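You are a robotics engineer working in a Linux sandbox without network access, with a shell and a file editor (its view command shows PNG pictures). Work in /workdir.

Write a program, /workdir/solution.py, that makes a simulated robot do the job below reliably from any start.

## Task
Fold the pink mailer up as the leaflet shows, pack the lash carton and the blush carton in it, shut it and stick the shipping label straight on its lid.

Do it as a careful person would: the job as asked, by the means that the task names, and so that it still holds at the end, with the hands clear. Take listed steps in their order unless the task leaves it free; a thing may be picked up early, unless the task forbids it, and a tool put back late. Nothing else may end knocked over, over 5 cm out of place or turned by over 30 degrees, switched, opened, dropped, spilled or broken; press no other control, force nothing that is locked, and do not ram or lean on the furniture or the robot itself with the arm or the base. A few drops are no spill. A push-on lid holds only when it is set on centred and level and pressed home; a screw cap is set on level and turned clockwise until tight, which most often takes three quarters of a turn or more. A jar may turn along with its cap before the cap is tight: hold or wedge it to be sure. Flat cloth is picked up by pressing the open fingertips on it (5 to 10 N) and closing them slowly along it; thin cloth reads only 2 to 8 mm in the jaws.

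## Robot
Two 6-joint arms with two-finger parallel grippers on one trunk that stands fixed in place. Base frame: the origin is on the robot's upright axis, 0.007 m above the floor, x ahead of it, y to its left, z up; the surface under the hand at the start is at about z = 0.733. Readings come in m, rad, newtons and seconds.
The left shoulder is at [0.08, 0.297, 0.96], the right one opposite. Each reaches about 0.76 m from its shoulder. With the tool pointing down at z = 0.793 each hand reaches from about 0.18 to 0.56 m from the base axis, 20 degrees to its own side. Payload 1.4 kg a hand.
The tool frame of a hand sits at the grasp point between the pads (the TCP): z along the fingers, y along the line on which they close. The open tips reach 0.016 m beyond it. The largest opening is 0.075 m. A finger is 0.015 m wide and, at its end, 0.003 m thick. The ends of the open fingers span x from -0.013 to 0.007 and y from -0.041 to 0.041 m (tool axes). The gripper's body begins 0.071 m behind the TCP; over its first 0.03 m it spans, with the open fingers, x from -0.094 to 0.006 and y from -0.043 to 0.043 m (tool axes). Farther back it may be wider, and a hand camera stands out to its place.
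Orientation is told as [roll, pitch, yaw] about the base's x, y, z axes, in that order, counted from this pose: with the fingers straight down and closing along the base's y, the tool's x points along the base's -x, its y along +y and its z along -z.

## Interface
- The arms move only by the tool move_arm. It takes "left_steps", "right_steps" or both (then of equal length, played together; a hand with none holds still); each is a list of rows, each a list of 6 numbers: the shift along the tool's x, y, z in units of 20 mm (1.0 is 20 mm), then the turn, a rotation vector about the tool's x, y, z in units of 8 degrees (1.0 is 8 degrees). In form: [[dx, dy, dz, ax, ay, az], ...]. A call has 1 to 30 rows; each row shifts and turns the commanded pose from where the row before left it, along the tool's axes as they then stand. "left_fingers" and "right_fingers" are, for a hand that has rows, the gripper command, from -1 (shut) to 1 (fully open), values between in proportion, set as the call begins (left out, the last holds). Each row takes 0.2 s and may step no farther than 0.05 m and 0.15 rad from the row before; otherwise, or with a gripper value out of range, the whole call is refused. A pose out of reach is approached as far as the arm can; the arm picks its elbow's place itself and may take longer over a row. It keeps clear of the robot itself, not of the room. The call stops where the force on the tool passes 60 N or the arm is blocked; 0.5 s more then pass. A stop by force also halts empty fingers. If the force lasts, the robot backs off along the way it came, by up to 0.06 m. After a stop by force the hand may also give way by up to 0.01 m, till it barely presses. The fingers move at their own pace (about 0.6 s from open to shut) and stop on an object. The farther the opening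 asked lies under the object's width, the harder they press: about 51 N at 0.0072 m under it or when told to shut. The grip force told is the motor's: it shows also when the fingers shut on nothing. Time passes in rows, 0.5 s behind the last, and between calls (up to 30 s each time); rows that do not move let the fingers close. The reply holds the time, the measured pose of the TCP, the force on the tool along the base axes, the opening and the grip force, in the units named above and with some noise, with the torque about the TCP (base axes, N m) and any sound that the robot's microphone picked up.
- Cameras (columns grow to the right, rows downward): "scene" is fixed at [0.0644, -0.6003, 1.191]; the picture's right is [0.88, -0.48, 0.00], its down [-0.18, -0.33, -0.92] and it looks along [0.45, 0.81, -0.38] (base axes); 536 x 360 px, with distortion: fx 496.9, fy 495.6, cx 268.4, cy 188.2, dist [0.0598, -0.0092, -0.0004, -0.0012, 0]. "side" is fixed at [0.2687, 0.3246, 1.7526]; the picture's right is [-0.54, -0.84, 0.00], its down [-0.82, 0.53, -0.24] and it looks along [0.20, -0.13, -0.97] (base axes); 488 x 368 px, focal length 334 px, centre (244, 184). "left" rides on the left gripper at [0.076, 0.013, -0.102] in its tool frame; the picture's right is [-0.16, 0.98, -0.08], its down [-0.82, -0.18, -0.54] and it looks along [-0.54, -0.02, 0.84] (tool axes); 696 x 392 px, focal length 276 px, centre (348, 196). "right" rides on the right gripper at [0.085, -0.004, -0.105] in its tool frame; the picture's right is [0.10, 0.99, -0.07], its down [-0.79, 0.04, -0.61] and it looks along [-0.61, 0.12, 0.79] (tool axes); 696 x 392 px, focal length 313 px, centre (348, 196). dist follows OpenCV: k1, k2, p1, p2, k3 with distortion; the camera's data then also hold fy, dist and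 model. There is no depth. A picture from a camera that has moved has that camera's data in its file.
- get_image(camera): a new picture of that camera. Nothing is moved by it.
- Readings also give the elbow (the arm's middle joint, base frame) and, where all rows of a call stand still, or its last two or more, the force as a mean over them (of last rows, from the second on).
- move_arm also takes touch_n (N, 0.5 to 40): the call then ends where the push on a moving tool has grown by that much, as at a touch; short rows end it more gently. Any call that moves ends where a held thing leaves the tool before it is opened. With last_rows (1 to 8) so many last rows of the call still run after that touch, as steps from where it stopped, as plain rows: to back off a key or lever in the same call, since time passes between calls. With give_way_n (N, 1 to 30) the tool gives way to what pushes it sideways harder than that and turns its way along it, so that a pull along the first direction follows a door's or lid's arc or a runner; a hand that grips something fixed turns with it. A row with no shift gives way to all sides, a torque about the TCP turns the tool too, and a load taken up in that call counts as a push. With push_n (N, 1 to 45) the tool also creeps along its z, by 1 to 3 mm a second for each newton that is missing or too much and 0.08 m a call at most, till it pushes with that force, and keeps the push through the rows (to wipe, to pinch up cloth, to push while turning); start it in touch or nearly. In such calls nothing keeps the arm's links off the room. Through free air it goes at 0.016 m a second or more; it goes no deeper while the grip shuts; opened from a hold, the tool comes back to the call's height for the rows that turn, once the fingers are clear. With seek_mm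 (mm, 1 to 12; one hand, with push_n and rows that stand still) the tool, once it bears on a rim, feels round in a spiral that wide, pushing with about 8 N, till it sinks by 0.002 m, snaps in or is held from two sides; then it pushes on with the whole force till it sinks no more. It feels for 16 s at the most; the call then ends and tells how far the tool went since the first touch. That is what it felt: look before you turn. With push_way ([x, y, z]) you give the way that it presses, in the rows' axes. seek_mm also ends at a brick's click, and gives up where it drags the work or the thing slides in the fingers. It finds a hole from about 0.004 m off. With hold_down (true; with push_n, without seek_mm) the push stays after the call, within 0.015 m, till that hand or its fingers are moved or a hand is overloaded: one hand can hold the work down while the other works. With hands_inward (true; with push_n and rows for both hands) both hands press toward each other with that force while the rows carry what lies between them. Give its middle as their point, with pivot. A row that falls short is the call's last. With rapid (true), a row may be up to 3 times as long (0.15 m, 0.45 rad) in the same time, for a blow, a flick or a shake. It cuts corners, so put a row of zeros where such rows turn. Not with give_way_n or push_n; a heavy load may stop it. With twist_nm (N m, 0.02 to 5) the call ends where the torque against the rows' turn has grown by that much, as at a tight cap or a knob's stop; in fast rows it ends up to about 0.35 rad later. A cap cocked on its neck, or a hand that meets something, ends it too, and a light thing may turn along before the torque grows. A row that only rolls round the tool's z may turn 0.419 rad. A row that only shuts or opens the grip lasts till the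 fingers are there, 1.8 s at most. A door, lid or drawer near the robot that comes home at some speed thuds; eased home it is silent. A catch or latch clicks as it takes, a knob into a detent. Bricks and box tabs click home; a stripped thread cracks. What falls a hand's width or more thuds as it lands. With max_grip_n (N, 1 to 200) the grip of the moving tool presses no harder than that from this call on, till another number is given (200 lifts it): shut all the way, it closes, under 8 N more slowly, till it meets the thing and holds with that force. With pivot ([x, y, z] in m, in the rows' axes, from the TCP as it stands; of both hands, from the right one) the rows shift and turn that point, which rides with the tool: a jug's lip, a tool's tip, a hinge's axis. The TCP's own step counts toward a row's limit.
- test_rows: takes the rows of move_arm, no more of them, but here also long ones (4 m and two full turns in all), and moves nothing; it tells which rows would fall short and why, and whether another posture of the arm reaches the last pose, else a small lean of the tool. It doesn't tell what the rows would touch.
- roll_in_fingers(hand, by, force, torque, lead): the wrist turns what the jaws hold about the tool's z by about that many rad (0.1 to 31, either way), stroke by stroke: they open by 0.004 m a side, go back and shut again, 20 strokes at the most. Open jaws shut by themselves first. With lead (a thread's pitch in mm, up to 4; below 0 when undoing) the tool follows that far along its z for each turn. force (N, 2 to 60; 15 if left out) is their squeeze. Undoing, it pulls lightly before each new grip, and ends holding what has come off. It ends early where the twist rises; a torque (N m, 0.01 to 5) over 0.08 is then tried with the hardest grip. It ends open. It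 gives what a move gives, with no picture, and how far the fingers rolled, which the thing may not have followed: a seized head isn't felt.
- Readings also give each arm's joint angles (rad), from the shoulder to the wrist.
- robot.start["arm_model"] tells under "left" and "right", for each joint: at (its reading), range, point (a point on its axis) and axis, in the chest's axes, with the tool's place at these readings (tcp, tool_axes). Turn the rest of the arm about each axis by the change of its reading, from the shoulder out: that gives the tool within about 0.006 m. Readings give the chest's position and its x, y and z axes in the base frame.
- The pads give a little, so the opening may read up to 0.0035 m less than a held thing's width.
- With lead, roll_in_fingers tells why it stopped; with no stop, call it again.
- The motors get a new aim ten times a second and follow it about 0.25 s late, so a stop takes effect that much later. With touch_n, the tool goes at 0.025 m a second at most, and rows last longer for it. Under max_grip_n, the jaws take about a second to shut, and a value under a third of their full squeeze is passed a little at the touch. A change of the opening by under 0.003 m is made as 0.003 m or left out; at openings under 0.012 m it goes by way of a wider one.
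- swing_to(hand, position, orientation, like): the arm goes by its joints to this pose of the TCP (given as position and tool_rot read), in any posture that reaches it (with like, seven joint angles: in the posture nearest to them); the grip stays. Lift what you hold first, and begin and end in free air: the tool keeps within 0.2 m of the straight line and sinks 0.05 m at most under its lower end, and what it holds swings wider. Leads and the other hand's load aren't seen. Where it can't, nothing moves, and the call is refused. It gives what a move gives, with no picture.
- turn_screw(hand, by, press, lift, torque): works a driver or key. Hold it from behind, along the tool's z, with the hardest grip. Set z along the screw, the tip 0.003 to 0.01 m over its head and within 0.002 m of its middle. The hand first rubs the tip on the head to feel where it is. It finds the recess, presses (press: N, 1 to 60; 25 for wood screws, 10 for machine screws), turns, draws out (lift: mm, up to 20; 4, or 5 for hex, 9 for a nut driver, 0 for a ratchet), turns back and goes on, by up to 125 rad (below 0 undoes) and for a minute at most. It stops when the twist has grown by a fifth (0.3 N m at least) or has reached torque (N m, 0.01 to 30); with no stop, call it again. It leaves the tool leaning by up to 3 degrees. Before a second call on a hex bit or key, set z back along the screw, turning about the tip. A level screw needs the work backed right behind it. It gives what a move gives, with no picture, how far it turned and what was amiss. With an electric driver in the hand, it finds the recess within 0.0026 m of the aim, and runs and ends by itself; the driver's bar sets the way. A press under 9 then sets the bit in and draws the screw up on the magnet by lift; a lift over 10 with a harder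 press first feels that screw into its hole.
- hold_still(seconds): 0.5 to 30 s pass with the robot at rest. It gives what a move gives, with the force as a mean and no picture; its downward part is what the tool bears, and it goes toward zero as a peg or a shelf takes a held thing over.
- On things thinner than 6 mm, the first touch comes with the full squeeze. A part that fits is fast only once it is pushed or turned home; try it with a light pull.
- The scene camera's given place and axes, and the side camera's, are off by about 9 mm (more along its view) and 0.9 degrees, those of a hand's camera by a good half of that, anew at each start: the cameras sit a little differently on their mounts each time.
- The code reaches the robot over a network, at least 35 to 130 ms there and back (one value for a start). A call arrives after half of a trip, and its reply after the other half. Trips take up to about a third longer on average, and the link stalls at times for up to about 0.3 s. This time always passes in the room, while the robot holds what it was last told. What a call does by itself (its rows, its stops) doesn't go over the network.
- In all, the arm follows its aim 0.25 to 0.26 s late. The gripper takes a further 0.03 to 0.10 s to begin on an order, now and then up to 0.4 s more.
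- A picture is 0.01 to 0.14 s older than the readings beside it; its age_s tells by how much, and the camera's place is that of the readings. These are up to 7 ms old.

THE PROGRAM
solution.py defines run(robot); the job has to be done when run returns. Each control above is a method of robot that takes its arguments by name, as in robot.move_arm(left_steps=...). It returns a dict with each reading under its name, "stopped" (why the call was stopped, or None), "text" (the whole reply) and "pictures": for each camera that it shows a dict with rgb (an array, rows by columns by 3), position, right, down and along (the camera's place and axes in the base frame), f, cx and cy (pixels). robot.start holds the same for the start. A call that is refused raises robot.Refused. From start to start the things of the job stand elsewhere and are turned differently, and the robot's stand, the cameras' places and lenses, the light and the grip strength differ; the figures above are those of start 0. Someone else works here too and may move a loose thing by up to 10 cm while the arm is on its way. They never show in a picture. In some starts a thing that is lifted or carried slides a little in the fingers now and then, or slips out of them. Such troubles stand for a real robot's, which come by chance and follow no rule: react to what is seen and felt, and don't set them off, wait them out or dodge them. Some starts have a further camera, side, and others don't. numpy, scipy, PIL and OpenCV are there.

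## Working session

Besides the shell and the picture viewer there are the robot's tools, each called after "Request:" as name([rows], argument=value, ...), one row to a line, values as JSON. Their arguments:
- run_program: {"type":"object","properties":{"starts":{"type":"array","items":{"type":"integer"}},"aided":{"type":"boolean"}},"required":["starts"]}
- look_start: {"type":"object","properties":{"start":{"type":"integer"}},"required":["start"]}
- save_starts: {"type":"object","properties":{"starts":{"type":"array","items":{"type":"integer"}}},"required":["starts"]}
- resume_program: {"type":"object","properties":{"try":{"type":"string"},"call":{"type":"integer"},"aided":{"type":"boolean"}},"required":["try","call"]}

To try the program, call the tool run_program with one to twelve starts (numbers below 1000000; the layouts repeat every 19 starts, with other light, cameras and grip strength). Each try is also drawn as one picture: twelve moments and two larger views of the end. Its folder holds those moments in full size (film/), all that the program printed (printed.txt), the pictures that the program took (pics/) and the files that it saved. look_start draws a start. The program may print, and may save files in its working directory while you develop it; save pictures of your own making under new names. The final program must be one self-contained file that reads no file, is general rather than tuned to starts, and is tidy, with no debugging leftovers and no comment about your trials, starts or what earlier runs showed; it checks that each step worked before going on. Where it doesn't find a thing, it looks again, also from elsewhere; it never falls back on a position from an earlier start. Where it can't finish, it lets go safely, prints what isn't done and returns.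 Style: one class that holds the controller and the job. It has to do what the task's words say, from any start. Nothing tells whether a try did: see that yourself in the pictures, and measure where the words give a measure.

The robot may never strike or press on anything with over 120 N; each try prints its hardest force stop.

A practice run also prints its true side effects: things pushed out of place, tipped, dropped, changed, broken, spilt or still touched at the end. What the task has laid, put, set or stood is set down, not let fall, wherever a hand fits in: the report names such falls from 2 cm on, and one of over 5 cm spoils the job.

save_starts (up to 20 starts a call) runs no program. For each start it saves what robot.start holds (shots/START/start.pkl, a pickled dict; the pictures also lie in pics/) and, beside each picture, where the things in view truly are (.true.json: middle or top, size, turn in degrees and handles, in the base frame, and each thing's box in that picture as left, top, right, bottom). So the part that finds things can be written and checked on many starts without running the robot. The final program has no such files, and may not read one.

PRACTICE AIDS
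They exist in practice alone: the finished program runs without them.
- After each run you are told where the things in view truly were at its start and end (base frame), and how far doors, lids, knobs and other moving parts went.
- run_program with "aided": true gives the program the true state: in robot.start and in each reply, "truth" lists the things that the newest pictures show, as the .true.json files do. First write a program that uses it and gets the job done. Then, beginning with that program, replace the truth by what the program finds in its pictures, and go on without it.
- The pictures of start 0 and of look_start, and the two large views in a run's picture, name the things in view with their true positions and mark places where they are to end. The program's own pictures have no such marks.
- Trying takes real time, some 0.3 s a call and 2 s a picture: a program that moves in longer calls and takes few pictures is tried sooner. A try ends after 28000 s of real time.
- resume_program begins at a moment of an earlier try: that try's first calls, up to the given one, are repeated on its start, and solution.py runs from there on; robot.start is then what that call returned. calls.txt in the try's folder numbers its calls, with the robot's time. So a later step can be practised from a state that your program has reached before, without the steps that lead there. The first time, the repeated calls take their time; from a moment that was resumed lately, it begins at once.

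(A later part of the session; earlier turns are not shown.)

```bash
cd /workdir && python3 - <<'EOF'
s=open('t92.py').read()
s=s.replace("e=min(e,j.ease(h,*[j.on_table(h,p) for p in pts]),j.table_margin(pts)-10)","T=[j.on_table(h,p) for p in pts]; s+=''.join(f'[{h[0]}{n}{v:.0f}]' for n,v in (('arm',j.ease(h,*T,feeder=False)),('feed',j.ease(h,*T)+99*(j.ease(h,*T)==j.ease(h,*T,feeder=False))),('edge',j.table_margin(pts)-10)) if v<10)")
s=s.replace("out.append(f'{S.wrap","out.append(f'ab{S.unit(S.carry(P[3],(*l[:2],0))-S.carry(P[3],(*r[:2],0)))[1]:.1f}:{S.wrap")
open('t92.py','w').write(s)
from ed import sub
sub('a_head','np.array([60.0, 300 * SIDE[hand], 960])','SHOULDER[hand]')
sub('a_head','- [60, 300 * SIDE[hand], 960]','- SHOULDER[hand]')
sub('a_head','STIFFNESS = np.array','SHOULDER = {hand: np.array([60.0, 300 * side, 960]) for hand, side in SIDE.items()}\nSTIFFNESS = np.array')
sub('d_plan','x, y = place[0] - 60, place[1] - 300 * SIDE[hand]','x, y, _ = place - SHOULDER[hand]')
sub('d_plan','seats - [(60, 300), (60, -300)]','seats - [SHOULDER[hand][:2] for hand in SIDE]')
EOF
sed -n 18,40p src/a_head.py; sed -n 226,236p src/a_head.py; sed -n 139,144p src/c_see.py; ./b.sh 99; python3 t92.py | tr '\n' ';'
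```

```text
DEG = np.pi / 180
SIDE = {"left": 1, "right": -1}
OTHER = {"left": "right", "right": "left", "lash": "blush", "blush": "lash"}

# The arm: each joint's axis, the link behind it, its range, its motor's stiffness in N mm / rad,
# and how far it gives, unseen by the motor, for each rad that the motor gives.
AXES = (2, 1, 1, 1, 0, 2)
LINKS = np.array([[20, 0, 0], [0, 0, 264], [245, 0, 60], [0, 0, -74], [0, 0, 0], [-44, 0, -166.3]])
LOW = np.array([-2.58, -1.536, -1.536, -3.107, -1.536, -2.059])
HIGH = np.array([2.58, 2.059, 1.483, -0.035, 1.536, 2.059])
SHOULDER = {hand: np.array([60.0, 300 * side, 960]) for hand, side in SIDE.items()}
STIFFNESS = np.array([80, 80, 80, 10, 10, 10]) * 1e3
GIVE = np.array([0.24, 0.11, 0.04, 0.12, 0.08, 0.1])

DOWN = np.diag([-1.0, 1.0, -1.0])  # the tool's axes with the fingers straight down
TIP = np.array([0.0, 0.0, 16.0])  # the point between the fingertips, in the tool's frame
BASE = np.eye(4)
SLACK = np.zeros((2, 3))  # no force and no torque
HOLD = 12.5  # how hard a hand presses the mailer on the table while the other works
MOST_LEAD = 162  # how far a command may lie beyond the place where the hand presses

# The arm's shape as rows of balls: the frame that carries a row, its first and last ball (x, y, z, radius), its count.
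def arm_frames(hand, joints):
    """The frames at the six joints, each turned by its joint, and then the tool's."""
    place, rot, frames = SHOULDER[hand], np.eye(3), []
    for axis, angle, link in zip(AXES, joints, LINKS):
        rot = rot @ turn(axis, angle)
        frames.append(pose(place, rot))
        place = place + rot @ link
    return frames + [pose(place, rot @ DOWN)]


def arm_joints(hand, tool):
    def pointing(self, hand, target, distance):
        """A path point from which the hand's camera sees a place just beyond the open fingertips."""
        heading = np.arctan2(target[1] - 300 * SIDE[hand], target[0] - 60) / DEG
        rots = {lean: aimed(slant(lean, heading), -slant(90, heading)) for lean in range(-10, 61, 7)}
        beyond = [15 - 0.5 * distance, 0, distance]
        points = {lean: spot(BASE, target - rot @ beyond, rot) for lean, rot in rots.items()}
0 ab1.0:36r9;1 ab1.0:-41 ab1.0:-69l52[redge-0] ab1.0:-55 ab1.0:-14;3 ab1.0:-18;4 ab1.0:-20;5 ab1.0:39 ab1.0:65 ab1.0:39r6;6 ab1.0:-28 ab1.0:-55 ab0.9:-69[ledge3] ab1.0:-14;7 ab1.0:39;8 ab1.0:0 ab1.0:-14;9 ab1.0:10;11 ab0.9:22[rarm3];13 ab1.0:48;15 ab1.0:8;16 ab1.0:-9;17 ab1.0:24 ab0.9:24;18 ab0.9:18;strokes 25 outward 67;
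```

```bash
cd /workdir && cat > lay.sh <<'EOF'
#!/bin/bash
cd /workdir
one(){ echo -n "$1:$(python3 rep.py nokeep=1 k=1 clear=2 noise=.7 err=2 $1 2>&1 | awk '/slid to/{n++} /TROUBLE/{t++} /DONE/{d=1} END{print n+0 (t?"T"t:"") (d?"":"FAIL")}') "; }; export -f one
for mu in .8 1.4; do for n in 0 1 5 6 7 11 13 15 17 18; do echo "n=$n muf=$mu mu=$mu mut=.5"; done; done | xargs -P2 -I{} bash -c "one '{}'" | sed -E 's/ muf=[0-9.]+ mu=/\//g; s/ mut=.5//g; s/n=//g'; echo
EOF
chmod +x lay.sh; time ./lay.sh; python3 - <<'EOF'
from ed import sub
s=open('src/d_plan.py').read()
a=s.index('        # Where friction has kept the hands back'); b=s.index('        self.move(**{hand: path[-3:]')
s=s[:a]+'''        # A hand that friction has kept back presses more lightly and pushes harder.
        for _ in range(2):
            late = {}
            for hand, (tip, push) in self.goal.items():
                lag = -self.lag(hand)[:2]
                if lag @ unit(push[0, :2]) > 12:
                    late[hand] = [(tip, push + [(*0.04 * lag, min(1.2, np.linalg.norm(lag) / 25)), (0, 0, 0)])]
            if late:
                self.move(**late); status(self, "slid on", *SIDE)
'''+s[b:]
open('src/d_plan.py','w').write(s)
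sub('d_plan','return min(ease, self.table_margin(places) - 10)','return min(ease, self.table_margin(places) - 16)')
sub('c_see','''heading = np.arctan2(target[1] - 300 * SIDE[hand], target[0] - 60) / DEG''','''x, y, _ = target - SHOULDER[hand]
        heading = np.arctan2(y, x) / DEG''')
EOF
./b.sh 99; python3 t92.py | tr '\n' ';' | sed 's/ab1.0://g'; time ./lay.sh
```

```text
0/.8:1 1/.8:4 5/.8:3 7/.8:1 11/.8:2 13/.8:2 15/.8:1 17/.8:2 18/.8:1 0/1.4:1 1/1.4:5 6/.8:13T1 5/1.4:3 7/1.4:1 6/1.4:3 11/1.4:1 15/1.4:1 13/1.4:2 17/1.4:2 18/1.4:1 
0 36r9;1 -41 -69l52[redge-0] -55 -14;3 -18;4 -20;5 39 65 39r6;6 -14 -69 ab0.9:-69[ledge3] -14;7 39;8 0 -14;9 10;11 ab0.9:22[rarm3];13 48;15 8;16 -9;17 24 ab0.9:24;18 ab0.9:18;strokes 25 outward 67;0/.8:1 5/.8:3 1/.8:4 7/.8:1 11/.8:2 13/.8:2 15/.8:1 17/.8:2 18/.8:1 0/1.4:1 1/1.4:6 6/.8:13T1 5/1.4:3 7/1.4:1 6/1.4:3 11/1.4:2 15/1.4:1 13/1.4:2 17/1.4:2 18/1.4:1 
real	1m7.080s
user	2m9.014s
sys	0m1.221s

real	1m1.982s
user	1m59.426s
sys	0m1.262s
```

```bash
cd /workdir; python3 rep.py nokeep=1 k=1 clear=2 noise=.7 err=2 n=6 muf=.8 mu=.8 mut=.5 | grep -E "slid to|TROUBLE" | sed -E 's/ F\[[^]]*\]//g; s/ w0.0//g' | tr -s ' ' | cut -c1-210
```

```text
[63 66.0] slid to 148 l[ 1 -8 2] r[13 4 1] box[-1 -1 0] -3 | L.tip>table:35 R.tip>table:4 R.tip>left_wing:11 L.tip>right_wing:9 R.tip>left_back_ear:16 L.tip>right_back_ear:7
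[68 74.2] slid to 91 l[10 0 2] r[1 8 1] box[1 7 0] 0 | L.tip>table:28 R.tip>table:5 L.tip>right_wing:4 R.tip>left_outer:5 L.tip>lid:2 R.tip>left_front_ear:1
[74 84.5] slid to 23 l[-26 -26 2] r[16 30 4] box[ -6 -26 -0] 5 | L.tip>table:38 R.tip>table:5 R.tip>right_front_ear:3 L.tip>tuck:7 R.pad>right_front_ear:5 R.tip>right_outer:16 L.tip>lid:2 R.tip>right_top:10 R.t
[84 98.6] slid to 23 l[52 2 7] r[-4 1 4] box[ 4 -134 2] 49 tilt1 rfe=-3 | left_GUARD:99 R.tip>right_outer:6 L.tip>left_wing:9 L.tip>lid:3 L.tip>tuck:0
[92 111.1] slid to 23 l[53 2 7] r[-4 1 4] box[ 5 -135 2] 49 tilt1 rfe=-3 | left_GUARD:99 R.tip>right_outer:6 L.tip>left_wing:15 L.tip>tuck:6
[100 123.6] slid to 23 l[53 2 7] r[-4 1 4] box[ 4 -134 2] 49 tilt1 rfe=-3 | left_GUARD:99 R.tip>right_outer:6 L.tip>left_wing:15 L.tip>lid:2 L.tip>tuck:0
[108 136.1] slid to 23 l[53 2 7] r[-4 1 4] box[ 4 -134 2] 49 tilt1 rfe=-3 | left_GUARD:99 R.tip>right_outer:6 L.tip>left_wing:12 L.tip>lid:20
[116 148.6] slid to 23 l[53 2 7] r[-4 1 4] box[ 4 -134 2] 49 tilt1 rfe=-4 | left_GUARD:99 R.tip>right_outer:6 L.tip>left_wing:11 L.tip>lid:2 L.tip>tuck:1
[124 161.1] slid to 23 l[53 2 7] r[-4 1 4] box[ 4 -135 2] 49 tilt1 rfe=-4 | left_GUARD:99 R.tip>right_outer:6 L.tip>left_wing:14 L.tip>tuck:9
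[132 173.6] slid to 23 l[52 2 7] r[-3 6 3] box[ 5 -129 1] 49 tilt1 rfe=-3 | left_GUARD:99 R.tip>right_outer:7 L.tip>left_wing:14 L.tip>lid:17 L.tip>tuck:1
TROUBLE bring_blank:1271 <lay_out:2047 the flat mailer could not be slid into place
[152 195.5] slid to 23 l[52 3 7] r[-6 1 1] box[ -15 -113 0] 42 | left_GUARD:99 R.tip>table:59 L.tip>tuck:11 R.tip>right_inner:3 R.tip>right_front_ear:1
[158 205.4] slid to 37 l[2 4 2] r[2 0 1] box[-5 0 0] -1 | L.tip>table:39 R.tip>table:31 L.tip>tuck:3 R.tip>right_top:9 R.tip>right_outer:4 L.tip>lid:8
[163 212.8] slid to 10 l[2 9 2] r[-6 0 1] box[-2 4 0] -1 | L.tip>table:9 R.tip>table:49 R.tip>right_front_ear:3 L.tip>left_back_ear:3
```

```bash
cd /workdir && cat > t93.py <<'EOF'
import rep,numpy as np,io,contextlib
S=rep.S; old=S.status; n=[0]
def st(j,tag='',*h):
    old(j,tag,*h)
    if 73<=j.robot.n<=86 and tag.startswith(('over','slid')):
        R=j.robot.rep; P=[(S.carry(R.frame(int(R.m.geom(k).bodyid[0])),V),rep.colour(k)) for k,V in R.verts if not any(w in k for w in('upper','fore','j4','j5','wrist','slider','cam','stalk'))]
        R.film.append(rep.draw(P,np.array([330,80,1900.]),(400,80,735),(400,360),620))
S.status=st
b=io.StringIO()
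with contextlib.redirect_stdout(b): R,j=rep.trial(nokeep=1,k=1,clear=2,noise=.7,err=2,n=6,muf=.8,mu=.8,mut=.5)
rep.sheet(R.film[:6],'v/rep.png')
import re
for l in b.getvalue().split('\n'):
    if re.match(r'\[(7[3-9]|8[0-6]) ',l): print(re.sub(r' F\[[^]]*\]| w0.0','',l)[:170])
EOF
python3 t93.py
```

```text
[73 79.8] over l[0 1 1] r[ 0 -1 -1] box[59 87 -0] 68 | 
[74 84.5] slid to 23 l[-26 -26 2] r[16 30 4] box[ -6 -26 -0] 5 | L.tip>table:38 R.tip>table:5 R.tip>right_front_ear:3 L.tip>tuck:7 R.pad>right_front_ear:5 R.tip>right_out
[75 85.2] slid on l[ -6 -12 1] r[ 8 15 4] box[-15 -30 0] -2 | L.tip>table:25 L.tip>tuck:7 R.tip>right_inner:8
[76 85.9] slid on l[-2 -9 1] r[3 4 3] box[-20 -39 1] -3 | L.tip>table:9 L.tip>tuck:3 R.tip>right_inner:5
[79 88.7] seen 0% box[ 2 1 128] -0 tilt15 fw=-3 rfe=-4 | L.tip>table:3 L.tip>tuck:6 R.tip>right_inner:6 R.tip>right_outer:5
[83 93.1] over l[29 59 1] r[1 0 0] box[ 63 -101  5] 45 tilt2 rfe=-5 | R.tip>right_outer:6 L.fing>tuck:1 L.tip>tuck:4 left_GUARD:99
[84 98.6] slid to 23 l[52 2 7] r[-4 1 4] box[  4 -134  2] 49 tilt1 rfe=-3 | left_GUARD:99 R.tip>right_outer:6 L.tip>left_wing:9 L.tip>lid:3 L.tip>tuck:0
```

View /workdir/v/rep.png

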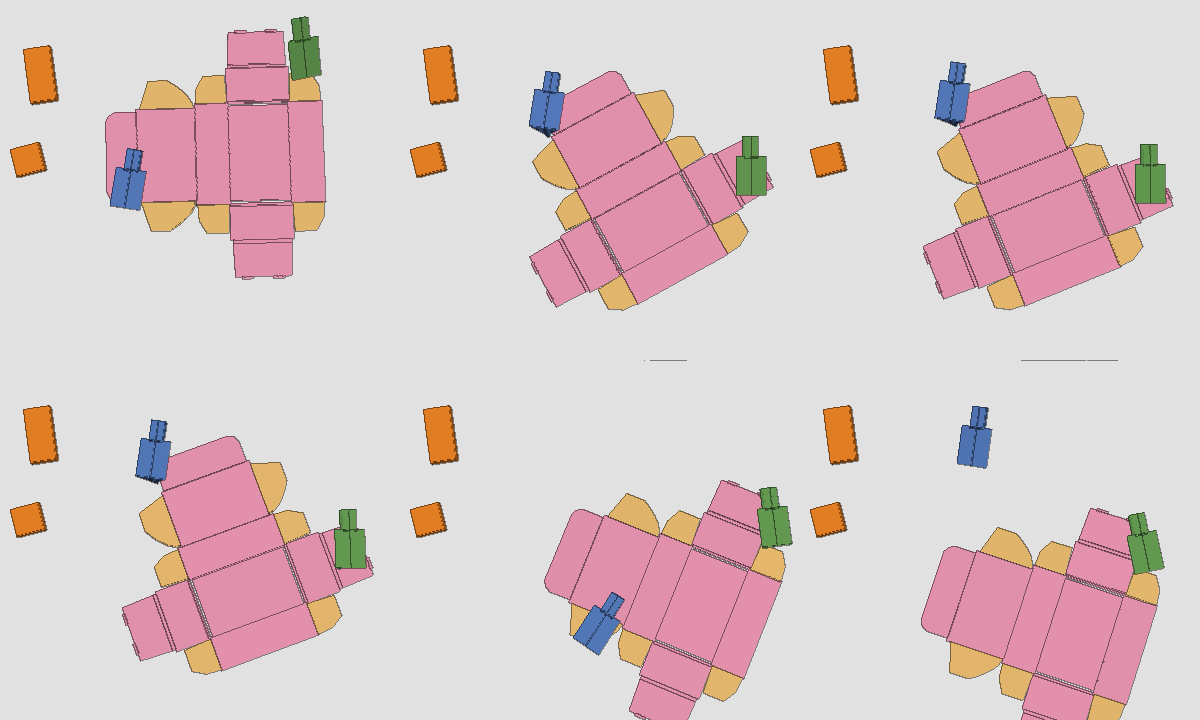

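```bash
cd /workdir
./b.sh 99; wc -l solution.py
```

```text
2364 solution.py
```

Request:
run_program(starts=[1007,1018,1024,1026,1020,1013,1008,1012,1025,1022,1014,1009], aided=true)

```text
start 1007: the program ran to its end; ended at 921 s after 639 calls; force stops 0; side effects: none; picture: runs/136_start1007/film.png
truly, at the start (base frame, m): pink mailer middle [0.448, 0.125, 0.734], turned -116.0 degrees; lash carton middle [0.499, 0.513, 0.742], turned -24.0 degrees; pink mailer inside top [0.452, 0.124, 0.736], turned -116.0 degrees; blush carton middle [0.406, 0.391, 0.741], turned -83.0 degrees; shipping label middle [0.472, -0.224, 0.808], turned -63.0 degrees; pink mailer right front ear middle [0.317, 0.057, 0.734], turned to -0.0 degrees (shut 90.0, open 0.0); pink mailer right wall top middle [0.375, -0.022, 0.734], turned to 0.0 degrees (shut 90.0, open 0.0); pink mailer right inner wall middle [0.36, -0.053, 0.734], turned to 0.0 degrees (shut 90.0, open 0.0); pink mailer right outer wall middle [0.39, 0.009, 0.734], turned to -0.0 degrees (shut 90.0, open 0.0); pink mailer front wall middle [0.37, 0.164, 0.734], turned to 0.0 degrees (shut 90.0, open 0.0); pink mailer left front ear middle [0.424, 0.271, 0.734], turned to -0.0 degrees (shut 90.0, open 0.0); pink mailer right back ear middle [0.472, -0.021, 0.734], turned to 0.0 degrees (shut 90.0, open 0.0); pink mailer left outer wall middle [0.506, 0.242, 0.734], turned to -0.0 degrees (shut 90.0, open 0.0); pink mailer left wall top middle [0.521, 0.273, 0.734], turned to 0.0 degrees (shut 90.0, open 0.0); pink mailer left inner wall middle [0.537, 0.304, 0.734], turned to 0.0 degrees (shut 90.0, open 0.0); pink mailer back wall middle [0.527, 0.086, 0.734], turned to -0.0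 degrees (shut 90.0, open 0.0)
truly, at the end (base frame, m): pink mailer middle [0.38, 0.051, 0.734], turned -54.0 degrees; shipping label middle [0.476, -0.075, 0.733], turned -47.0 degrees; pink mailer right wall top middle [0.436, -0.026, 0.797], turned to 93.0 degrees (shut 90.0, open 0.0); pink mailer left wall top middle [0.325, 0.128, 0.798], turned to 86.4 degrees (shut 90.0, open 0.0); pink mailer right front ear middle [0.41, -0.045, 0.765], turned to 89.5 degrees (shut 90.0, open 0.0); label feeder middle [0.508, -0.206, 0.77], turned -63.0 degrees; pink mailer right outer wall middle [0.438, -0.029, 0.766], turned to 89.6 degrees (shut 90.0, open 0.0); pink mailer left outer wall middle [0.323, 0.131, 0.766], turned to 89.6 degrees (shut 90.0, open 0.0); pink mailer right lid wing middle [0.432, -0.019, 0.772], turned to 89.0 degrees (shut 90.0, open 0.0); pink mailer right inner wall middle [0.434, -0.023, 0.766], turned to 86.3 degrees (shut 90.0, open 0.0); pink mailer left inner wall middle [0.327, 0.125, 0.767], turned to 92.9 degrees (shut 90.0, open 0.0); pink mailer back wall middle [0.426, 0.084, 0.766], turned to 90.9 degrees (shut 90.0, open 0.0); pink mailer front wall middle [0.334, 0.018, 0.766], turned to 89.6 degrees (shut 90.0, open 0.0); pink mailer tuck flap middle [0.337, 0.019, 0.765], turned to 88.1 degrees (shut 90.0, open 0.0); pink mailer lid middle [0.381, 0.051, 0.795], turned to 91.5 degrees (shut 90.0, open 0.0)
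truly, parts that move: pink mailer right front ear turns from 90 (shut) to 0 (open) degrees: -0 at the start, -3.4 to 166.5 on the way, 89.5 at the end; pink mailer right wall top turns from 90 (shut) to 0 (open) degrees: 0 at the start, 0 to 97.9 on the way, 93 at the end; pink mailer right inner wall turns from 90 (shut) to 0 (open) degrees: 0 at the start, 0 to 107.9 on the way, 86.3 at the end; pink mailer right outer wall turns from 90 (shut) to 0 (open) degrees: -0 at the start, -1.6 to 90.4 on the way, 89.6 at the end; pink mailer front wall turns from 90 (shut) to 0 (open) degrees: 0 at the start, 0 to 119.6 on the way, 89.6 at the end; pink mailer left front ear turns from 90 (shut) to 0 (open) degrees: -0 at the start, -0 to 158.9 on the way, 89.5 at the end; pink mailer right back ear turns from 90 (shut) to 0 (open) degrees: 0 at the start, -44.3 to 169.4 on the way, 89.5 at the end; pink mailer left outer wall turns from 90 (shut) to 0 (open) degrees: -0 at the start, -7.8 to 90.4 on the way, 89.6 at the end
Trouble while sticking the label on: a place was out of reach.
Trouble while sticking the label on: the label was not found on its feeder.
Trouble while sticking the label on: the label was not found on its feeder.
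Trouble while sticking the label on: the label was not found on its feeder.

start 1018: the program ran to its end; ended at 817 s after 555 calls; force stops 0; side effects: none; picture: runs/136_start1018/film.png
truly, at the start (base frame, m): pink mailer middle [0.342, 0.224, 0.747], turned -103.0 degrees; lash carton middle [0.593, 0.473, 0.754], turned 39.0 degrees; pink mailer inside top [0.346, 0.223, 0.749], turned -103.0 degrees; blush carton middle [0.294, 0.443, 0.754], turned 48.0 degrees; shipping label middle [0.499, -0.273, 0.821], turned -63.0 degrees; pink mailer right inner wall middle [0.299, 0.03, 0.747], turned to 0.0 degrees (shut 90.0, open 0.0); pink mailer right wall top middle [0.306, 0.063, 0.747], turned to 0.0 degrees (shut 90.0, open 0.0); pink mailer right outer wall middle [0.314, 0.097, 0.747], turned to -0.0 degrees (shut 90.0, open 0.0); pink mailer left front ear middle [0.284, 0.36, 0.747], turned to -0.0 degrees (shut 90.0, open 0.0); pink mailer left inner wall middle [0.385, 0.419, 0.747], turned to 0.0 degrees (shut 90.0, open 0.0); pink mailer right front ear middle [0.231, 0.126, 0.747], turned to -0.0 degrees (shut 90.0, open 0.0); pink mailer left wall top middle [0.378, 0.385, 0.747], turned to 0.0 degrees (shut 90.0, open 0.0); pink mailer left outer wall middle [0.37, 0.351, 0.747], turned to -0.0 degrees (shut 90.0, open 0.0); pink mailer right back ear middle [0.401, 0.088, 0.747], turned to 0.0 degrees (shut 90.0, open 0.0); pink mailer left back ear middle [0.453, 0.323, 0.747], turned to 0.0 degrees (shut 90.0, open 0.0); pink mailer front wall middle [0.256, 0.243, 0.747], turned to 0.0 degrees (shut 90.0, open 0.0)
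truly, at the end (base frame, m): shipping label middle [0.435, 0.027, 0.81], turned -90.0 degrees; pink mailer left wall top middle [0.435, 0.122, 0.81], turned to 85.6 degrees (shut 90.0, open 0.0); pink mailer left outer wall middle [0.435, 0.126, 0.779], turned to 89.6 degrees (shut 90.0, open 0.0); pink mailer left inner wall middle [0.435, 0.119, 0.78], turned to 93.7 degrees (shut 90.0, open 0.0); pink mailer right wall top middle [0.434, -0.068, 0.81], turned to 93.5 degrees (shut 90.0, open 0.0); pink mailer right outer wall middle [0.434, -0.071, 0.779], turned to 89.6 degrees (shut 90.0, open 0.0); pink mailer right lid wing middle [0.435, -0.06, 0.785], turned to 89.0 degrees (shut 90.0, open 0.0); pink mailer right inner wall middle [0.434, -0.064, 0.779], turned to 85.8 degrees (shut 90.0, open 0.0); label feeder middle [0.535, -0.254, 0.783], turned -63.0 degrees; pink mailer lid middle [0.435, 0.027, 0.808], turned to 91.4 degrees (shut 90.0, open 0.0); pink mailer tuck flap middle [0.381, 0.027, 0.777], turned to 88.2 degrees (shut 90.0, open 0.0); pink mailer front wall middle [0.378, 0.027, 0.778], turned to 89.3 degrees (shut 90.0, open 0.0); pink mailer back wall middle [0.491, 0.027, 0.779], turned to 91.0 degrees (shut 90.0, open 0.0); mailer leaflet middle [0.735, 0.061, 0.878], turned -94.0 degrees; wax strip box middle [0.806, 0.422, 0.824], turned -82.0 degrees
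truly, parts that move: pink mailer right inner wall turns from 90 (shut) to 0 (open) degrees: 0 at the start, -0.1 to 109.6 on the way, 85.8 at the end; pink mailer right wall top turns from 90 (shut) to 0 (open) degrees: 0 at the start, 0 to 96.7 on the way, 93.5 at the end; pink mailer right outer wall turns from 90 (shut) to 0 (open) degrees: -0 at the start, -2.1 to 90.4 on the way, 89.6 at the end; pink mailer left front ear turns from 90 (shut) to 0 (open) degrees: -0 at the start, -0 to 161.3 on the way, 89.5 at the end; pink mailer left inner wall turns from 90 (shut) to 0 (open) degrees: 0 at the start, 0 to 107.1 on the way, 93.7 at the end; pink mailer right front ear turns from 90 (shut) to 0 (open) degrees: -0 at the start, -1.3 to 165.7 on the way, 89.5 at the end; pink mailer left wall top turns from 90 (shut) to 0 (open) degrees: 0 at the start, 0 to 99.2 on the way, 85.6 at the end; pink mailer left outer wall turns from 90 (shut) to 0 (open) degrees: -0 at the start, -6.8 to 90.4 on the way, 89.6 at the end

start 1024: the program ran to its end; ended at 743 s after 522 calls; force stops 0; side effects: none; picture: runs/136_start1024/film.png
truly, at the start (base frame, m): pink mailer middle [0.446, 0.031, 0.745], turned -128.0 degrees; lash carton middle [0.711, 0.212, 0.752], turned 154.0 degrees; pink mailer inside top [0.449, 0.029, 0.746], turned -128.0 degrees; blush carton middle [0.557, 0.375, 0.752], turned -151.0 degrees; shipping label middle [0.576, -0.304, 0.818], turned -112.0 degrees; pink mailer right wall top middle [0.344, -0.099, 0.745], turned to 0.0 degrees (shut 90.0, open 0.0); pink mailer right inner wall middle [0.323, -0.126, 0.745], turned to 0.0 degrees (shut 90.0, open 0.0); pink mailer right outer wall middle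 [0.366, -0.071, 0.745], turned to -0.0 degrees (shut 90.0, open 0.0); pink mailer right front ear middle [0.304, -0.01, 0.745], turned to -0.0 degrees (shut 90.0, open 0.0); pink mailer left front ear middle [0.451, 0.179, 0.745], turned to -0.0 degrees (shut 90.0, open 0.0); pink mailer right back ear middle [0.44, -0.117, 0.745], turned to 0.0 degrees (shut 90.0, open 0.0); pink mailer front wall middle [0.377, 0.085, 0.745], turned to 0.0 degrees (shut 90.0, open 0.0); pink mailer left outer wall middle [0.526, 0.134, 0.745], turned to -0.0 degrees (shut 90.0, open 0.0); pink mailer left wall top middle [0.547, 0.161, 0.745], turned to 0.0 degrees (shut 90.0, open 0.0); pink mailer back wall middle [0.515, -0.023, 0.745], turned to -0.0 degrees (shut 90.0, open 0.0); pink mailer right lid wing middle [0.516, -0.163, 0.745], turned to 0.0 degrees (shut 90.0, open 0.0)
truly, at the end (base frame, m): shipping label middle [0.443, 0.025, 0.807], turned -89.0 degrees; pink mailer left wall top middle [0.442, 0.12, 0.808], turned to 87.0 degrees (shut 90.0, open 0.0); pink mailer right wall top middle [0.444, -0.071, 0.808], turned to 86.1 degrees (shut 90.0, open 0.0); pink mailer left inner wall middle [0.442, 0.116, 0.777], turned to 92.4 degrees (shut 90.0, open 0.0); pink mailer right outer wall middle [0.444, -0.074, 0.776], turned to 89.6 degrees (shut 90.0, open 0.0); pink mailer right inner wall middle [0.444, -0.067, 0.777], turned to 93.2 degrees (shut 90.0, open 0.0); pink mailer lid middle [0.443, 0.025, 0.805], turned to 91.3 degrees (shut 90.0, open 0.0); pink mailer tuck flap middle [0.389, 0.024, 0.775], turned to 88.2 degrees (shut 90.0, open 0.0); pink mailer front wall middle [0.386, 0.024, 0.776], turned to 89.4 degrees (shut 90.0, open 0.0); pink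 mailer back wall middle [0.499, 0.025, 0.776], turned to 91.0 degrees (shut 90.0, open 0.0); label feeder middle [0.613, -0.319, 0.781], turned -112.0 degrees
truly, parts that move: pink mailer right wall top turns from 90 (shut) to 0 (open) degrees: 0 at the start, 0 to 86.2 on the way, 86.1 at the end; pink mailer right inner wall turns from 90 (shut) to 0 (open) degrees: 0 at the start, 0 to 105.3 on the way, 93.2 at the end; pink mailer right outer wall turns from 90 (shut) to 0 (open) degrees: -0 at the start, -3 to 90.5 on the way, 89.6 at the end; pink mailer right front ear turns from 90 (shut) to 0 (open) degrees: -0 at the start, -0 to 168.3 on the way, 89.5 at the end; pink mailer left front ear turns from 90 (shut) to 0 (open) degrees: -0 at the start, -0 to 160 on the way, 89.5 at the end; pink mailer right back ear turns from 90 (shut) to 0 (open) degrees: 0 at the start, -16 to 145.7 on the way, 89.5 at the end; pink mailer front wall turns from 90 (shut) to 0 (open) degrees: 0 at the start, 0 to 121.9 on the way, 89.4 at the end; pink mailer left outer wall turns from 90 (shut) to 0 (open) degrees: -0 at the start, -7.1 to 90.4 on the way, 89.6 at the end

start 1026: the program ran to its end; ended at 779 s after 542 calls; force stops 0; side effects: none; picture: runs/136_start1026/film.png
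truly, at the start (base frame, m): pink mailer middle [0.448, 0.125, 0.734], turned -116.0 degrees; lash carton middle [0.499, 0.513, 0.742], turned -24.0 degrees; pink mailer inside top [0.452, 0.124, 0.736], turned -116.0 degrees; blush carton middle [0.406, 0.391, 0.741], turned -83.0 degrees; shipping label middle [0.472, -0.224, 0.808], turned -63.0 degrees; pink mailer right front ear middle [0.317, 0.057, 0.734], turned to -0.0 degrees (shut 90.0, open 0.0); pink mailer right inner wall middle [0.36, -0.053, 0.734], turned to 0.0 degrees (shut 90.0, open 0.0); pink mailer right wall top middle [0.375, -0.022, 0.734], turned to 0.0 degrees (shut 90.0, open 0.0); pink mailer right outer wall middle [0.39, 0.009, 0.734], turned to -0.0 degrees (shut 90.0, open 0.0); pink mailer front wall middle [0.37, 0.164, 0.734], turned to 0.0 degrees (shut 90.0, open 0.0); pink mailer right back ear middle [0.472, -0.021, 0.734], turned to 0.0 degrees (shut 90.0, open 0.0); pink mailer left front ear middle [0.424, 0.271, 0.734], turned to -0.0 degrees (shut 90.0, open 0.0); pink mailer back wall middle [0.527, 0.086, 0.734], turned to -0.0 degrees (shut 90.0, open 0.0); pink mailer left outer wall middle [0.506, 0.242, 0.734], turned to -0.0 degrees (shut 90.0, open 0.0); pink mailer left wall top middle [0.521, 0.273, 0.734], turned to 0.0 degrees (shut 90.0, open 0.0); pink mailer left inner wall middle [0.537, 0.304, 0.734], turned to 0.0 degrees (shut 90.0, open 0.0)
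truly, at the end (base frame, m): shipping label middle [0.445, 0.094, 0.797], turned -84.0 degrees; pink mailer left wall top middle [0.436, 0.19, 0.798], turned to 87.1 degrees (shut 90.0, open 0.0); pink mailer left inner wall middle [0.436, 0.186, 0.767], turned to 92.3 degrees (shut 90.0, open 0.0); pink mailer right wall top middle [0.452, 0.0, 0.798], turned to 87.3 degrees (shut 90.0, open 0.0); label feeder middle [0.508, -0.206, 0.77], turned -63.0 degrees; pink mailer right outer wall middle [0.452, -0.003, 0.766], turned to 89.6 degrees (shut 90.0, open 0.0); pink mailer right inner wall middle [0.452, 0.004, 0.767], turned to 92.1 degrees (shut 90.0, open 0.0); pink mailer lid middle [0.444, 0.095, 0.795], turned to 91.4 degrees (shut 90.0, open 0.0); pink mailer back wall middle [0.5, 0.1, 0.766], turned to 91.1 degrees (shut 90.0, open 0.0); pink mailer tuck flap middle [0.39, 0.09, 0.765], turned to 88.2 degrees (shut 90.0, open 0.0); pink mailer front wall middle [0.387, 0.09, 0.766], turned to 89.3 degrees (shut 90.0, open 0.0)
truly, parts that move: pink mailer right front ear turns from 90 (shut) to 0 (open) degrees: -0 at the start, -2.4 to 170 on the way, 89.5 at the end; pink mailer right inner wall turns from 90 (shut) to 0 (open) degrees: 0 at the start, 0 to 107.5 on the way, 92.1 at the end; pink mailer right wall top turns from 90 (shut) to 0 (open) degrees: 0 at the start, 0 to 97.9 on the way, 87.3 at the end; pink mailer right outer wall turns from 90 (shut) to 0 (open) degrees: -0 at the start, -2.1 to 90.4 on the way, 89.6 at the end; pink mailer front wall turns from 90 (shut) to 0 (open) degrees: 0 at the start, 0 to 121.5 on the way, 89.3 at the end; pink mailer right back ear turns from 90 (shut) to 0 (open) degrees: 0 at the start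, -44.2 to 166.5 on the way, 89.5 at the end; pink mailer left front ear turns from 90 (shut) to 0 (open) degrees: -0 at the start, -0 to 157.8 on the way, 89.5 at the end; pink mailer back wall turns from 90 (shut) to 0 (open) degrees: -0 at the start, -0 to 162.6 on the way, 91.1 at the end

start 1020: the program ran to its end; ended at 883 s after 593 calls; force stops 0; side effects: none; picture: runs/136_start1020/film.png
truly, at the start (base frame, m): pink mailer middle [0.391, 0.144, 0.737], turned -127.0 degrees; lash carton middle [0.452, 0.528, 0.744], turned 107.0 degrees; pink mailer inside top [0.395, 0.142, 0.739], turned -127.0 degrees; blush carton middle [0.398, 0.433, 0.745], turned -50.0 degrees; shipping label middle [0.56, -0.177, 0.811], turned -73.0 degrees; pink mailer right wall top middle [0.291, 0.013, 0.737], turned to 0.0 degrees (shut 90.0, open 0.0); pink mailer right inner wall middle [0.27, -0.014, 0.737], turned to 0.0 degrees (shut 90.0, open 0.0); pink mailer right outer wall middle [0.312, 0.041, 0.737], turned to -0.0 degrees (shut 90.0, open 0.0); pink mailer right front ear middle [0.25, 0.101, 0.737], turned to -0.0 degrees (shut 90.0, open 0.0); pink mailer left front ear middle [0.396, 0.292, 0.737], turned to -0.0 degrees (shut 90.0, open 0.0); pink mailer right back ear middle [0.387, -0.004, 0.737], turned to 0.0 degrees (shut 90.0, open 0.0); pink mailer left wall top middle [0.492, 0.275, 0.737], turned to 0.0 degrees (shut 90.0, open 0.0); pink mailer left inner wall middle [0.512, 0.302, 0.737], turned to 0.0 degrees (shut 90.0, open 0.0); pink mailer left outer wall middle [0.47, 0.247, 0.737], turned to -0.0 degrees (shut 90.0, open 0.0); pink mailer front wall middle [0.322, 0.197, 0.737], turned to 0.0 degrees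 (shut 90.0, open 0.0); pink mailer right lid wing middle [0.463, -0.05, 0.737], turned to 0.0 degrees (shut 90.0, open 0.0)
truly, at the end (base frame, m): shipping label middle [0.391, 0.113, 0.8], turned -86.0 degrees; pink mailer left wall top middle [0.387, 0.204, 0.801], turned to 86.1 degrees (shut 90.0, open 0.0); pink mailer left inner wall middle [0.387, 0.2, 0.77], turned to 93.3 degrees (shut 90.0, open 0.0); pink mailer right wall top middle [0.398, 0.014, 0.801], turned to 86.1 degrees (shut 90.0, open 0.0); pink mailer right outer wall middle [0.398, 0.011, 0.769], turned to 89.6 degrees (shut 90.0, open 0.0); pink mailer right inner wall middle [0.398, 0.018, 0.77], turned to 93.2 degrees (shut 90.0, open 0.0); pink mailer lid middle [0.393, 0.109, 0.798], turned to 91.4 degrees (shut 90.0, open 0.0); pink mailer back wall middle [0.448, 0.113, 0.769], turned to 91.0 degrees (shut 90.0, open 0.0); pink mailer tuck flap middle [0.339, 0.106, 0.768], turned to 88.2 degrees (shut 90.0, open 0.0); pink mailer front wall middle [0.336, 0.106, 0.769], turned to 89.4 degrees (shut 90.0, open 0.0); label feeder middle [0.599, -0.166, 0.773], turned -73.0 degrees; mailer leaflet middle [0.792, 0.203, 0.869], turned -81.0 degrees
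truly, parts that move: pink mailer right wall top turns from 90 (shut) to 0 (open) degrees: 0 at the start, 0 to 98.8 on the way, 86.1 at the end; pink mailer right inner wall turns from 90 (shut) to 0 (open) degrees: 0 at the start, 0 to 107 on the way, 93.2 at the end; pink mailer right outer wall turns from 90 (shut) to 0 (open) degrees: -0 at the start, -1 to 90.4 on the way, 89.6 at the end; pink mailer right front ear turns from 90 (shut) to 0 (open) degrees: -0 at the start, -1.6 to 168.5 on the way, 89.5 at the end; pink mailer left front ear turns from 90 (shut) to 0 (open) degrees: -0 at the start, -0 to 156.6 on the way, 89.5 at the end; pink mailer right back ear turns from 90 (shut) to 0 (open) degrees: 0 at the start, -44.7 to 167.6 on the way, 89.5 at the end; pink mailer left wall top turns from 90 (shut) to 0 (open) degrees: 0 at the start, 0 to 98.4 on the way, 86.1 at the end; pink mailer left inner wall turns from 90 (shut) to 0 (open) degrees: 0 at the start, 0 to 106.6 on the way, 93.3 at the end

start 1013: the program ran to its end; ended at 894 s after 621 calls; force stops 0; side effects: none; picture: runs/136_start1013/film.png
truly, at the start (base frame, m): pink mailer middle [0.543, -0.074, 0.745], turned 85.0 degrees; lash carton middle [0.442, 0.169, 0.751], turned 150.0 degrees; pink mailer inside top [0.539, -0.074, 0.746], turned 85.0 degrees; blush carton middle [0.713, 0.104, 0.752], turned -174.0 degrees; shipping label middle [0.279, -0.461, 0.818], turned -108.0 degrees; pink mailer left lid wing middle [0.359, -0.17, 0.745], turned to 0.0 degrees (shut 90.0, open 0.0); pink mailer left back ear middle [0.446, -0.187, 0.745], turned to 0.0 degrees (shut 90.0, open 0.0); pink mailer lid middle [0.369, -0.06, 0.745], turned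 to -0.0 degrees (shut 90.0, open 0.0); pink mailer tuck flap middle [0.286, -0.053, 0.745], turned to -0.0 degrees (shut 90.0, open 0.0); pink mailer back wall middle [0.455, -0.067, 0.745], turned to -0.0 degrees (shut 90.0, open 0.0); pink mailer left outer wall middle [0.532, -0.204, 0.745], turned to -0.0 degrees (shut 90.0, open 0.0); pink mailer left wall top middle [0.529, -0.239, 0.745], turned to 0.0 degrees (shut 90.0, open 0.0); pink mailer left inner wall middle [0.526, -0.273, 0.745], turned to 0.0 degrees (shut 90.0, open 0.0); label feeder middle [0.317, -0.473, 0.781], turned -108.0 degrees; pink mailer right lid wing middle [0.378, 0.05, 0.745], turned to 0.0 degrees (shut 90.0, open 0.0); pink mailer right back ear middle [0.467, 0.052, 0.745], turned to 0.0 degrees (shut 90.0, open 0.0)
truly, at the end (base frame, m): shipping label middle [0.414, 0.02, 0.807], turned -71.0 degrees; pink mailer left wall top middle [0.388, 0.11, 0.808], turned to 85.9 degrees (shut 90.0, open 0.0); pink mailer left inner wall middle [0.389, 0.107, 0.777], turned to 93.4 degrees (shut 90.0, open 0.0); pink mailer right wall top middle [0.446, -0.071, 0.808], turned to 86.7 degrees (shut 90.0, open 0.0); pink mailer right outer wall middle [0.447, -0.074, 0.776], turned to 89.6 degrees (shut 90.0, open 0.0); pink mailer right inner wall middle [0.445, -0.067, 0.777], turned to 92.6 degrees (shut 90.0, open 0.0); pink mailer right lid wing middle [0.444, -0.063, 0.782], turned to 90.6 degrees (shut 90.0, open 0.0); pink mailer lid middle [0.417, 0.02, 0.805], turned to 91.5 degrees (shut 90.0, open 0.0); pink mailer back wall middle [0.47, 0.037, 0.776], turned to 90.9 degrees (shut 90.0, open 0.0); pink mailer front wall middle [0.363, 0.002, 0.776], turned to 89.5 degrees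 (shut 90.0, open 0.0); pink mailer tuck flap middle [0.366, 0.003, 0.775], turned to 88.1 degrees (shut 90.0, open 0.0); label feeder middle [0.317, -0.473, 0.781], turned -108.0 degrees
truly, parts that move: pink mailer left lid wing turns from 90 (shut) to 0 (open) degrees: 0 at the start, 0 to 168 on the way, 89 at the end; pink mailer left back ear turns from 90 (shut) to 0 (open) degrees: 0 at the start, -78.6 to 172 on the way, 89.5 at the end; pink mailer lid turns from 90 (shut) to 0 (open) degrees: -0 at the start, -67.9 to 91.5 on the way, 91.5 at the end; pink mailer tuck flap turns from 90 (shut) to 0 (open) degrees: -0 at the start, -0 to 124.5 on the way, 88.1 at the end; pink mailer back wall turns from 90 (shut) to 0 (open) degrees: -0 at the start, -0 to 162.4 on the way, 90.9 at the end; pink mailer left outer wall turns from 90 (shut) to 0 (open) degrees: -0 at the start, -13 to 90.4 on the way, 89.6 at the end; pink mailer left wall top turns from 90 (shut) to 0 (open) degrees: 0 at the start, 0 to 98 on the way, 85.9 at the end; pink mailer left inner wall turns from 90 (shut) to 0 (open) degrees: 0 at the start, 0 to 108.5 on the way, 93.4 at the end

start 1008: the program ran to its end; ended at 861 s after 591 calls; force stops 0; side effects: none; picture: runs/136_start1008/film.png
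truly, at the start (base frame, m): pink mailer middle [0.48, -0.071, 0.751], turned 98.0 degrees; lash carton middle [0.362, 0.16, 0.759], turned -79.0 degrees; pink mailer inside top [0.476, -0.072, 0.753], turned 98.0 degrees; blush carton middle [0.524, 0.339, 0.758], turned 86.0 degrees; shipping label middle [0.455, -0.429, 0.825], turned -96.0 degrees; pink mailer lid middle [0.307, -0.094, 0.751], turned to -0.0 degrees (shut 90.0, open 0.0); pink mailer left lid wing middle [0.321, -0.204, 0.751], turned to 0.0 degrees (shut 90.0, open 0.0); pink mailer tuck flap middle [0.225, -0.105, 0.751], turned to -0.0 degrees (shut 90.0, open 0.0); pink mailer back wall middle [0.393, -0.083, 0.751], turned to -0.0 degrees (shut 90.0, open 0.0); pink mailer left back ear middle [0.41, -0.202, 0.751], turned to 0.0 degrees (shut 90.0, open 0.0); pink mailer right lid wing middle [0.292, 0.015, 0.751], turned to 0.0 degrees (shut 90.0, open 0.0); pink mailer right back ear middle [0.378, 0.036, 0.751], turned to 0.0 degrees (shut 90.0, open 0.0); pink mailer left outer wall middle [0.497, -0.2, 0.751], turned to -0.0 degrees (shut 90.0, open 0.0); pink mailer left wall top middle [0.502, -0.235, 0.751], turned to 0.0 degrees (shut 90.0, open 0.0); pink mailer left inner wall middle [0.507, -0.268, 0.751], turned to 0.0 degrees (shut 90.0, open 0.0); pink mailer right outer wall middle [0.463, 0.058, 0.751], turned to -0.0 degrees (shut 90.0, open 0.0)
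truly, at the end (base frame, m): shipping label middle [0.413, 0.031, 0.813], turned -88.0 degrees; pink mailer left wall top middle [0.411, 0.122, 0.814], turned to 85.8 degrees (shut 90.0, open 0.0); pink mailer right wall top middle [0.417, -0.068, 0.814], turned to 86.5 degrees (shut 90.0, open 0.0); pink mailer left outer wall middle [0.411, 0.125, 0.783], turned to 89.6 degrees (shut 90.0, open 0.0); pink mailer right outer wall middle [0.417, -0.072, 0.783], turned to 89.6 degrees (shut 90.0, open 0.0); pink mailer right inner wall middle [0.417, -0.065, 0.784], turned to 92.8 degrees (shut 90.0, open 0.0); pink mailer right lid wing middle [0.417, -0.06, 0.789], turned to 90.9 degrees (shut 90.0, open 0.0); pink mailer lid middle [0.414, 0.027, 0.812], turned to 91.3 degrees (shut 90.0, open 0.0); pink mailer front wall middle [0.357, 0.025, 0.782], turned to 89.3 degrees (shut 90.0, open 0.0); pink mailer tuck flap middle [0.36, 0.025, 0.781], turned to 88.3 degrees (shut 90.0, open 0.0); pink mailer back wall middle [0.47, 0.029, 0.783], turned to 91.1 degrees (shut 90.0, open 0.0); label feeder middle [0.495, -0.433, 0.787], turned -96.0 degrees
truly, parts that move: pink mailer lid turns from 90 (shut) to 0 (open) degrees: -0 at the start, -70 to 91.5 on the way, 91.3 at the end; pink mailer left lid wing turns from 90 (shut) to 0 (open) degrees: 0 at the start, 0 to 154.8 on the way, 89.1 at the end; pink mailer tuck flap turns from 90 (shut) to 0 (open) degrees: -0 at the start, -0 to 120.6 on the way, 88.3 at the end; pink mailer back wall turns from 90 (shut) to 0 (open) degrees: -0 at the start, -0.1 to 162.3 on the way, 91.1 at the end; pink mailer left back ear turns from 90 (shut) to 0 (open) degrees: 0 at the start, -78.3 to 172 on the way, 89.5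 at the end; pink mailer right lid wing turns from 90 (shut) to 0 (open) degrees: 0 at the start, 0 to 166.7 on the way, 90.9 at the end; pink mailer right back ear turns from 90 (shut) to 0 (open) degrees: 0 at the start, -44.7 to 164.1 on the way, 89.5 at the end; pink mailer left outer wall turns from 90 (shut) to 0 (open) degrees: -0 at the start, -12.2 to 90.4 on the way, 89.6 at the end

start 1012: the program ran to its end; ended at 982 s after 695 calls; force stops 0; side effects: none; picture: runs/136_start1012/film.png
truly, at the start (base frame, m): pink mailer middle [0.424, 0.062, 0.737], turned 134.0 degrees; lash carton middle [0.475, 0.383, 0.744], turned 7.0 degrees; pink mailer inside top [0.421, 0.06, 0.738], turned 134.0 degrees; blush carton middle [0.636, 0.342, 0.745], turned -109.0 degrees; shipping label middle [0.467, -0.302, 0.81], turned -67.0 degrees; pink mailer lid middle [0.299, -0.06, 0.737], turned to -0.0 degrees (shut 90.0, open 0.0); pink mailer tuck flap middle [0.24, -0.118, 0.737], turned to -0.0 degrees (shut 90.0, open 0.0); pink mailer right lid wing middle [0.222, 0.019, 0.737], turned to 0.0 degrees (shut 90.0, open 0.0); pink mailer back wall middle [0.361, 0.001, 0.737], turned to -0.0 degrees (shut 90.0, open 0.0); pink mailer right back ear middle [0.278, 0.087, 0.737], turned to 0.0 degrees (shut 90.0, open 0.0); pink mailer left lid wing middle [0.376, -0.139, 0.737], turned to 0.0 degrees (shut 90.0, open 0.0); pink mailer left back ear middle [0.446, -0.084, 0.737], turned to 0.0 degrees (shut 90.0, open 0.0); pink mailer right outer wall middle [0.333, 0.155, 0.737], turned to -0.0 degrees (shut 90.0, open 0.0); pink mailer right wall top middle [0.308, 0.18, 0.737], turned to -0.0 degrees (shut 90.0, open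 0.0); pink mailer left outer wall middle [0.515, -0.03, 0.737], turned to -0.0 degrees (shut 90.0, open 0.0); pink mailer right inner wall middle [0.284, 0.204, 0.737], turned to 0.0 degrees (shut 90.0, open 0.0)
truly, at the end (base frame, m): shipping label middle [0.449, 0.021, 0.799], turned -79.0 degrees; pink mailer left wall top middle [0.431, 0.116, 0.8], turned to 85.3 degrees (shut 90.0, open 0.0); pink mailer left inner wall middle [0.432, 0.113, 0.769], turned to 94.0 degrees (shut 90.0, open 0.0); pink mailer right wall top middle [0.463, -0.071, 0.8], turned to 87.2 degrees (shut 90.0, open 0.0); label feeder middle [0.504, -0.286, 0.773], turned -67.0 degrees; pink mailer right outer wall middle [0.463, -0.075, 0.769], turned to 89.6 degrees (shut 90.0, open 0.0); pink mailer right inner wall middle [0.462, -0.068, 0.769], turned to 92.1 degrees (shut 90.0, open 0.0); pink mailer lid middle [0.447, 0.023, 0.797], turned to 91.4 degrees (shut 90.0, open 0.0); pink mailer back wall middle [0.502, 0.032, 0.768], turned to 91.0 degrees (shut 90.0, open 0.0); pink mailer tuck flap middle [0.394, 0.014, 0.767], turned to 88.2 degrees (shut 90.0, open 0.0); pink mailer front wall middle [0.391, 0.013, 0.768], turned to 89.3 degrees (shut 90.0, open 0.0); mailer leaflet middle [0.796, 0.034, 0.868], turned -91.0 degrees
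truly, parts that move: pink mailer lid turns from 90 (shut) to 0 (open) degrees: -0 at the start, -68 to 91.5 on the way, 91.4 at the end; pink mailer tuck flap turns from 90 (shut) to 0 (open) degrees: -0 at the start, -0 to 123 on the way, 88.2 at the end; pink mailer right lid wing turns from 90 (shut) to 0 (open) degrees: 0 at the start, 0 to 158.7 on the way, 89.1 at the end; pink mailer back wall turns from 90 (shut) to 0 (open) degrees: -0 at the start, -0 to 161.5 on the way, 91 at the end; pink mailer right back ear turns from 90 (shut) to 0 (open) degrees: 0 at the start, -77.3 to 167.9 on the way, 89.5 at the end; pink mailer left lid wing turns from 90 (shut) to 0 (open) degrees: 0 at the start, 0 to 156.2 on the way, 89.1 at the end; pink mailer left back ear turns from 90 (shut) to 0 (open) degrees: 0 at the start, -77.3 to 172 on the way, 89.5 at the end; pink mailer right outer wall turns from 90 (shut) to 0 (open) degrees: -0 at the start, -2.4 to 90.4 on the way, 89.6 at the end

start 1025: the program ran to its end; ended at 831 s after 577 calls; force stops 0; side effects: none; picture: runs/136_start1025/film.png
truly, at the start (base frame, m): pink mailer middle [0.401, -0.124, 0.732], turned -99.0 degrees; lash carton middle [0.479, 0.153, 0.739], turned 37.0 degrees; pink mailer inside top [0.405, -0.125, 0.733], turned -99.0 degrees; blush carton middle [0.557, 0.27, 0.74], turned -18.0 degrees; shipping label middle [0.446, -0.536, 0.805], turned -91.0 degrees; pink mailer left front ear middle [0.334, 0.008, 0.732], turned to -0.0 degrees (shut 90.0, open 0.0); pink mailer left inner wall middle [0.432, 0.073, 0.732], turned to 0.0 degrees (shut 90.0, open 0.0); pink mailer left wall top middle [0.427, 0.039, 0.732], turned to 0.0 degrees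 (shut 90.0, open 0.0); pink mailer left outer wall middle [0.421, 0.004, 0.732], turned to -0.0 degrees (shut 90.0, open 0.0); pink mailer front wall middle [0.314, -0.11, 0.732], turned to 0.0 degrees (shut 90.0, open 0.0); pink mailer right front ear middle [0.296, -0.229, 0.732], turned to -0.0 degrees (shut 90.0, open 0.0); pink mailer right outer wall middle [0.38, -0.252, 0.732], turned to -0.0 degrees (shut 90.0, open 0.0); pink mailer right wall top middle [0.375, -0.287, 0.732], turned to 0.0 degrees (shut 90.0, open 0.0); pink mailer left back ear middle [0.505, -0.019, 0.732], turned to 0.0 degrees (shut 90.0, open 0.0); pink mailer right inner wall middle [0.369, -0.321, 0.732], turned to 0.0 degrees (shut 90.0, open 0.0); pink mailer back wall middle [0.488, -0.138, 0.732], turned to -0.0 degrees (shut 90.0, open 0.0)
truly, at the end (base frame, m): shipping label middle [0.419, 0.021, 0.794], turned -90.0 degrees; pink mailer left wall top middle [0.42, 0.117, 0.795], turned to 86.1 degrees (shut 90.0, open 0.0); pink mailer left inner wall middle [0.42, 0.113, 0.764], turned to 93.3 degrees (shut 90.0, open 0.0); pink mailer right wall top middle [0.417, -0.073, 0.795], turned to 86.0 degrees (shut 90.0, open 0.0); pink mailer right outer wall middle [0.417, -0.077, 0.763], turned to 89.6 degrees (shut 90.0, open 0.0); pink mailer right inner wall middle [0.417, -0.069, 0.764], turned to 93.3 degrees (shut 90.0, open 0.0); pink mailer right lid wing middle [0.418, -0.065, 0.769], turned to 91.0 degrees (shut 90.0, open 0.0); pink mailer lid middle [0.419, 0.022, 0.792], turned to 91.3 degrees (shut 90.0, open 0.0); pink mailer tuck flap middle [0.365, 0.023, 0.762], turned to 88.2 degrees (shut 90.0, open 0.0); pink mailer front wall middle [0.361, 0.023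, 0.763], turned to 89.3 degrees (shut 90.0, open 0.0); pink mailer back wall middle [0.474, 0.021, 0.763], turned to 91.1 degrees (shut 90.0, open 0.0); label feeder middle [0.487, -0.537, 0.768], turned -91.0 degrees
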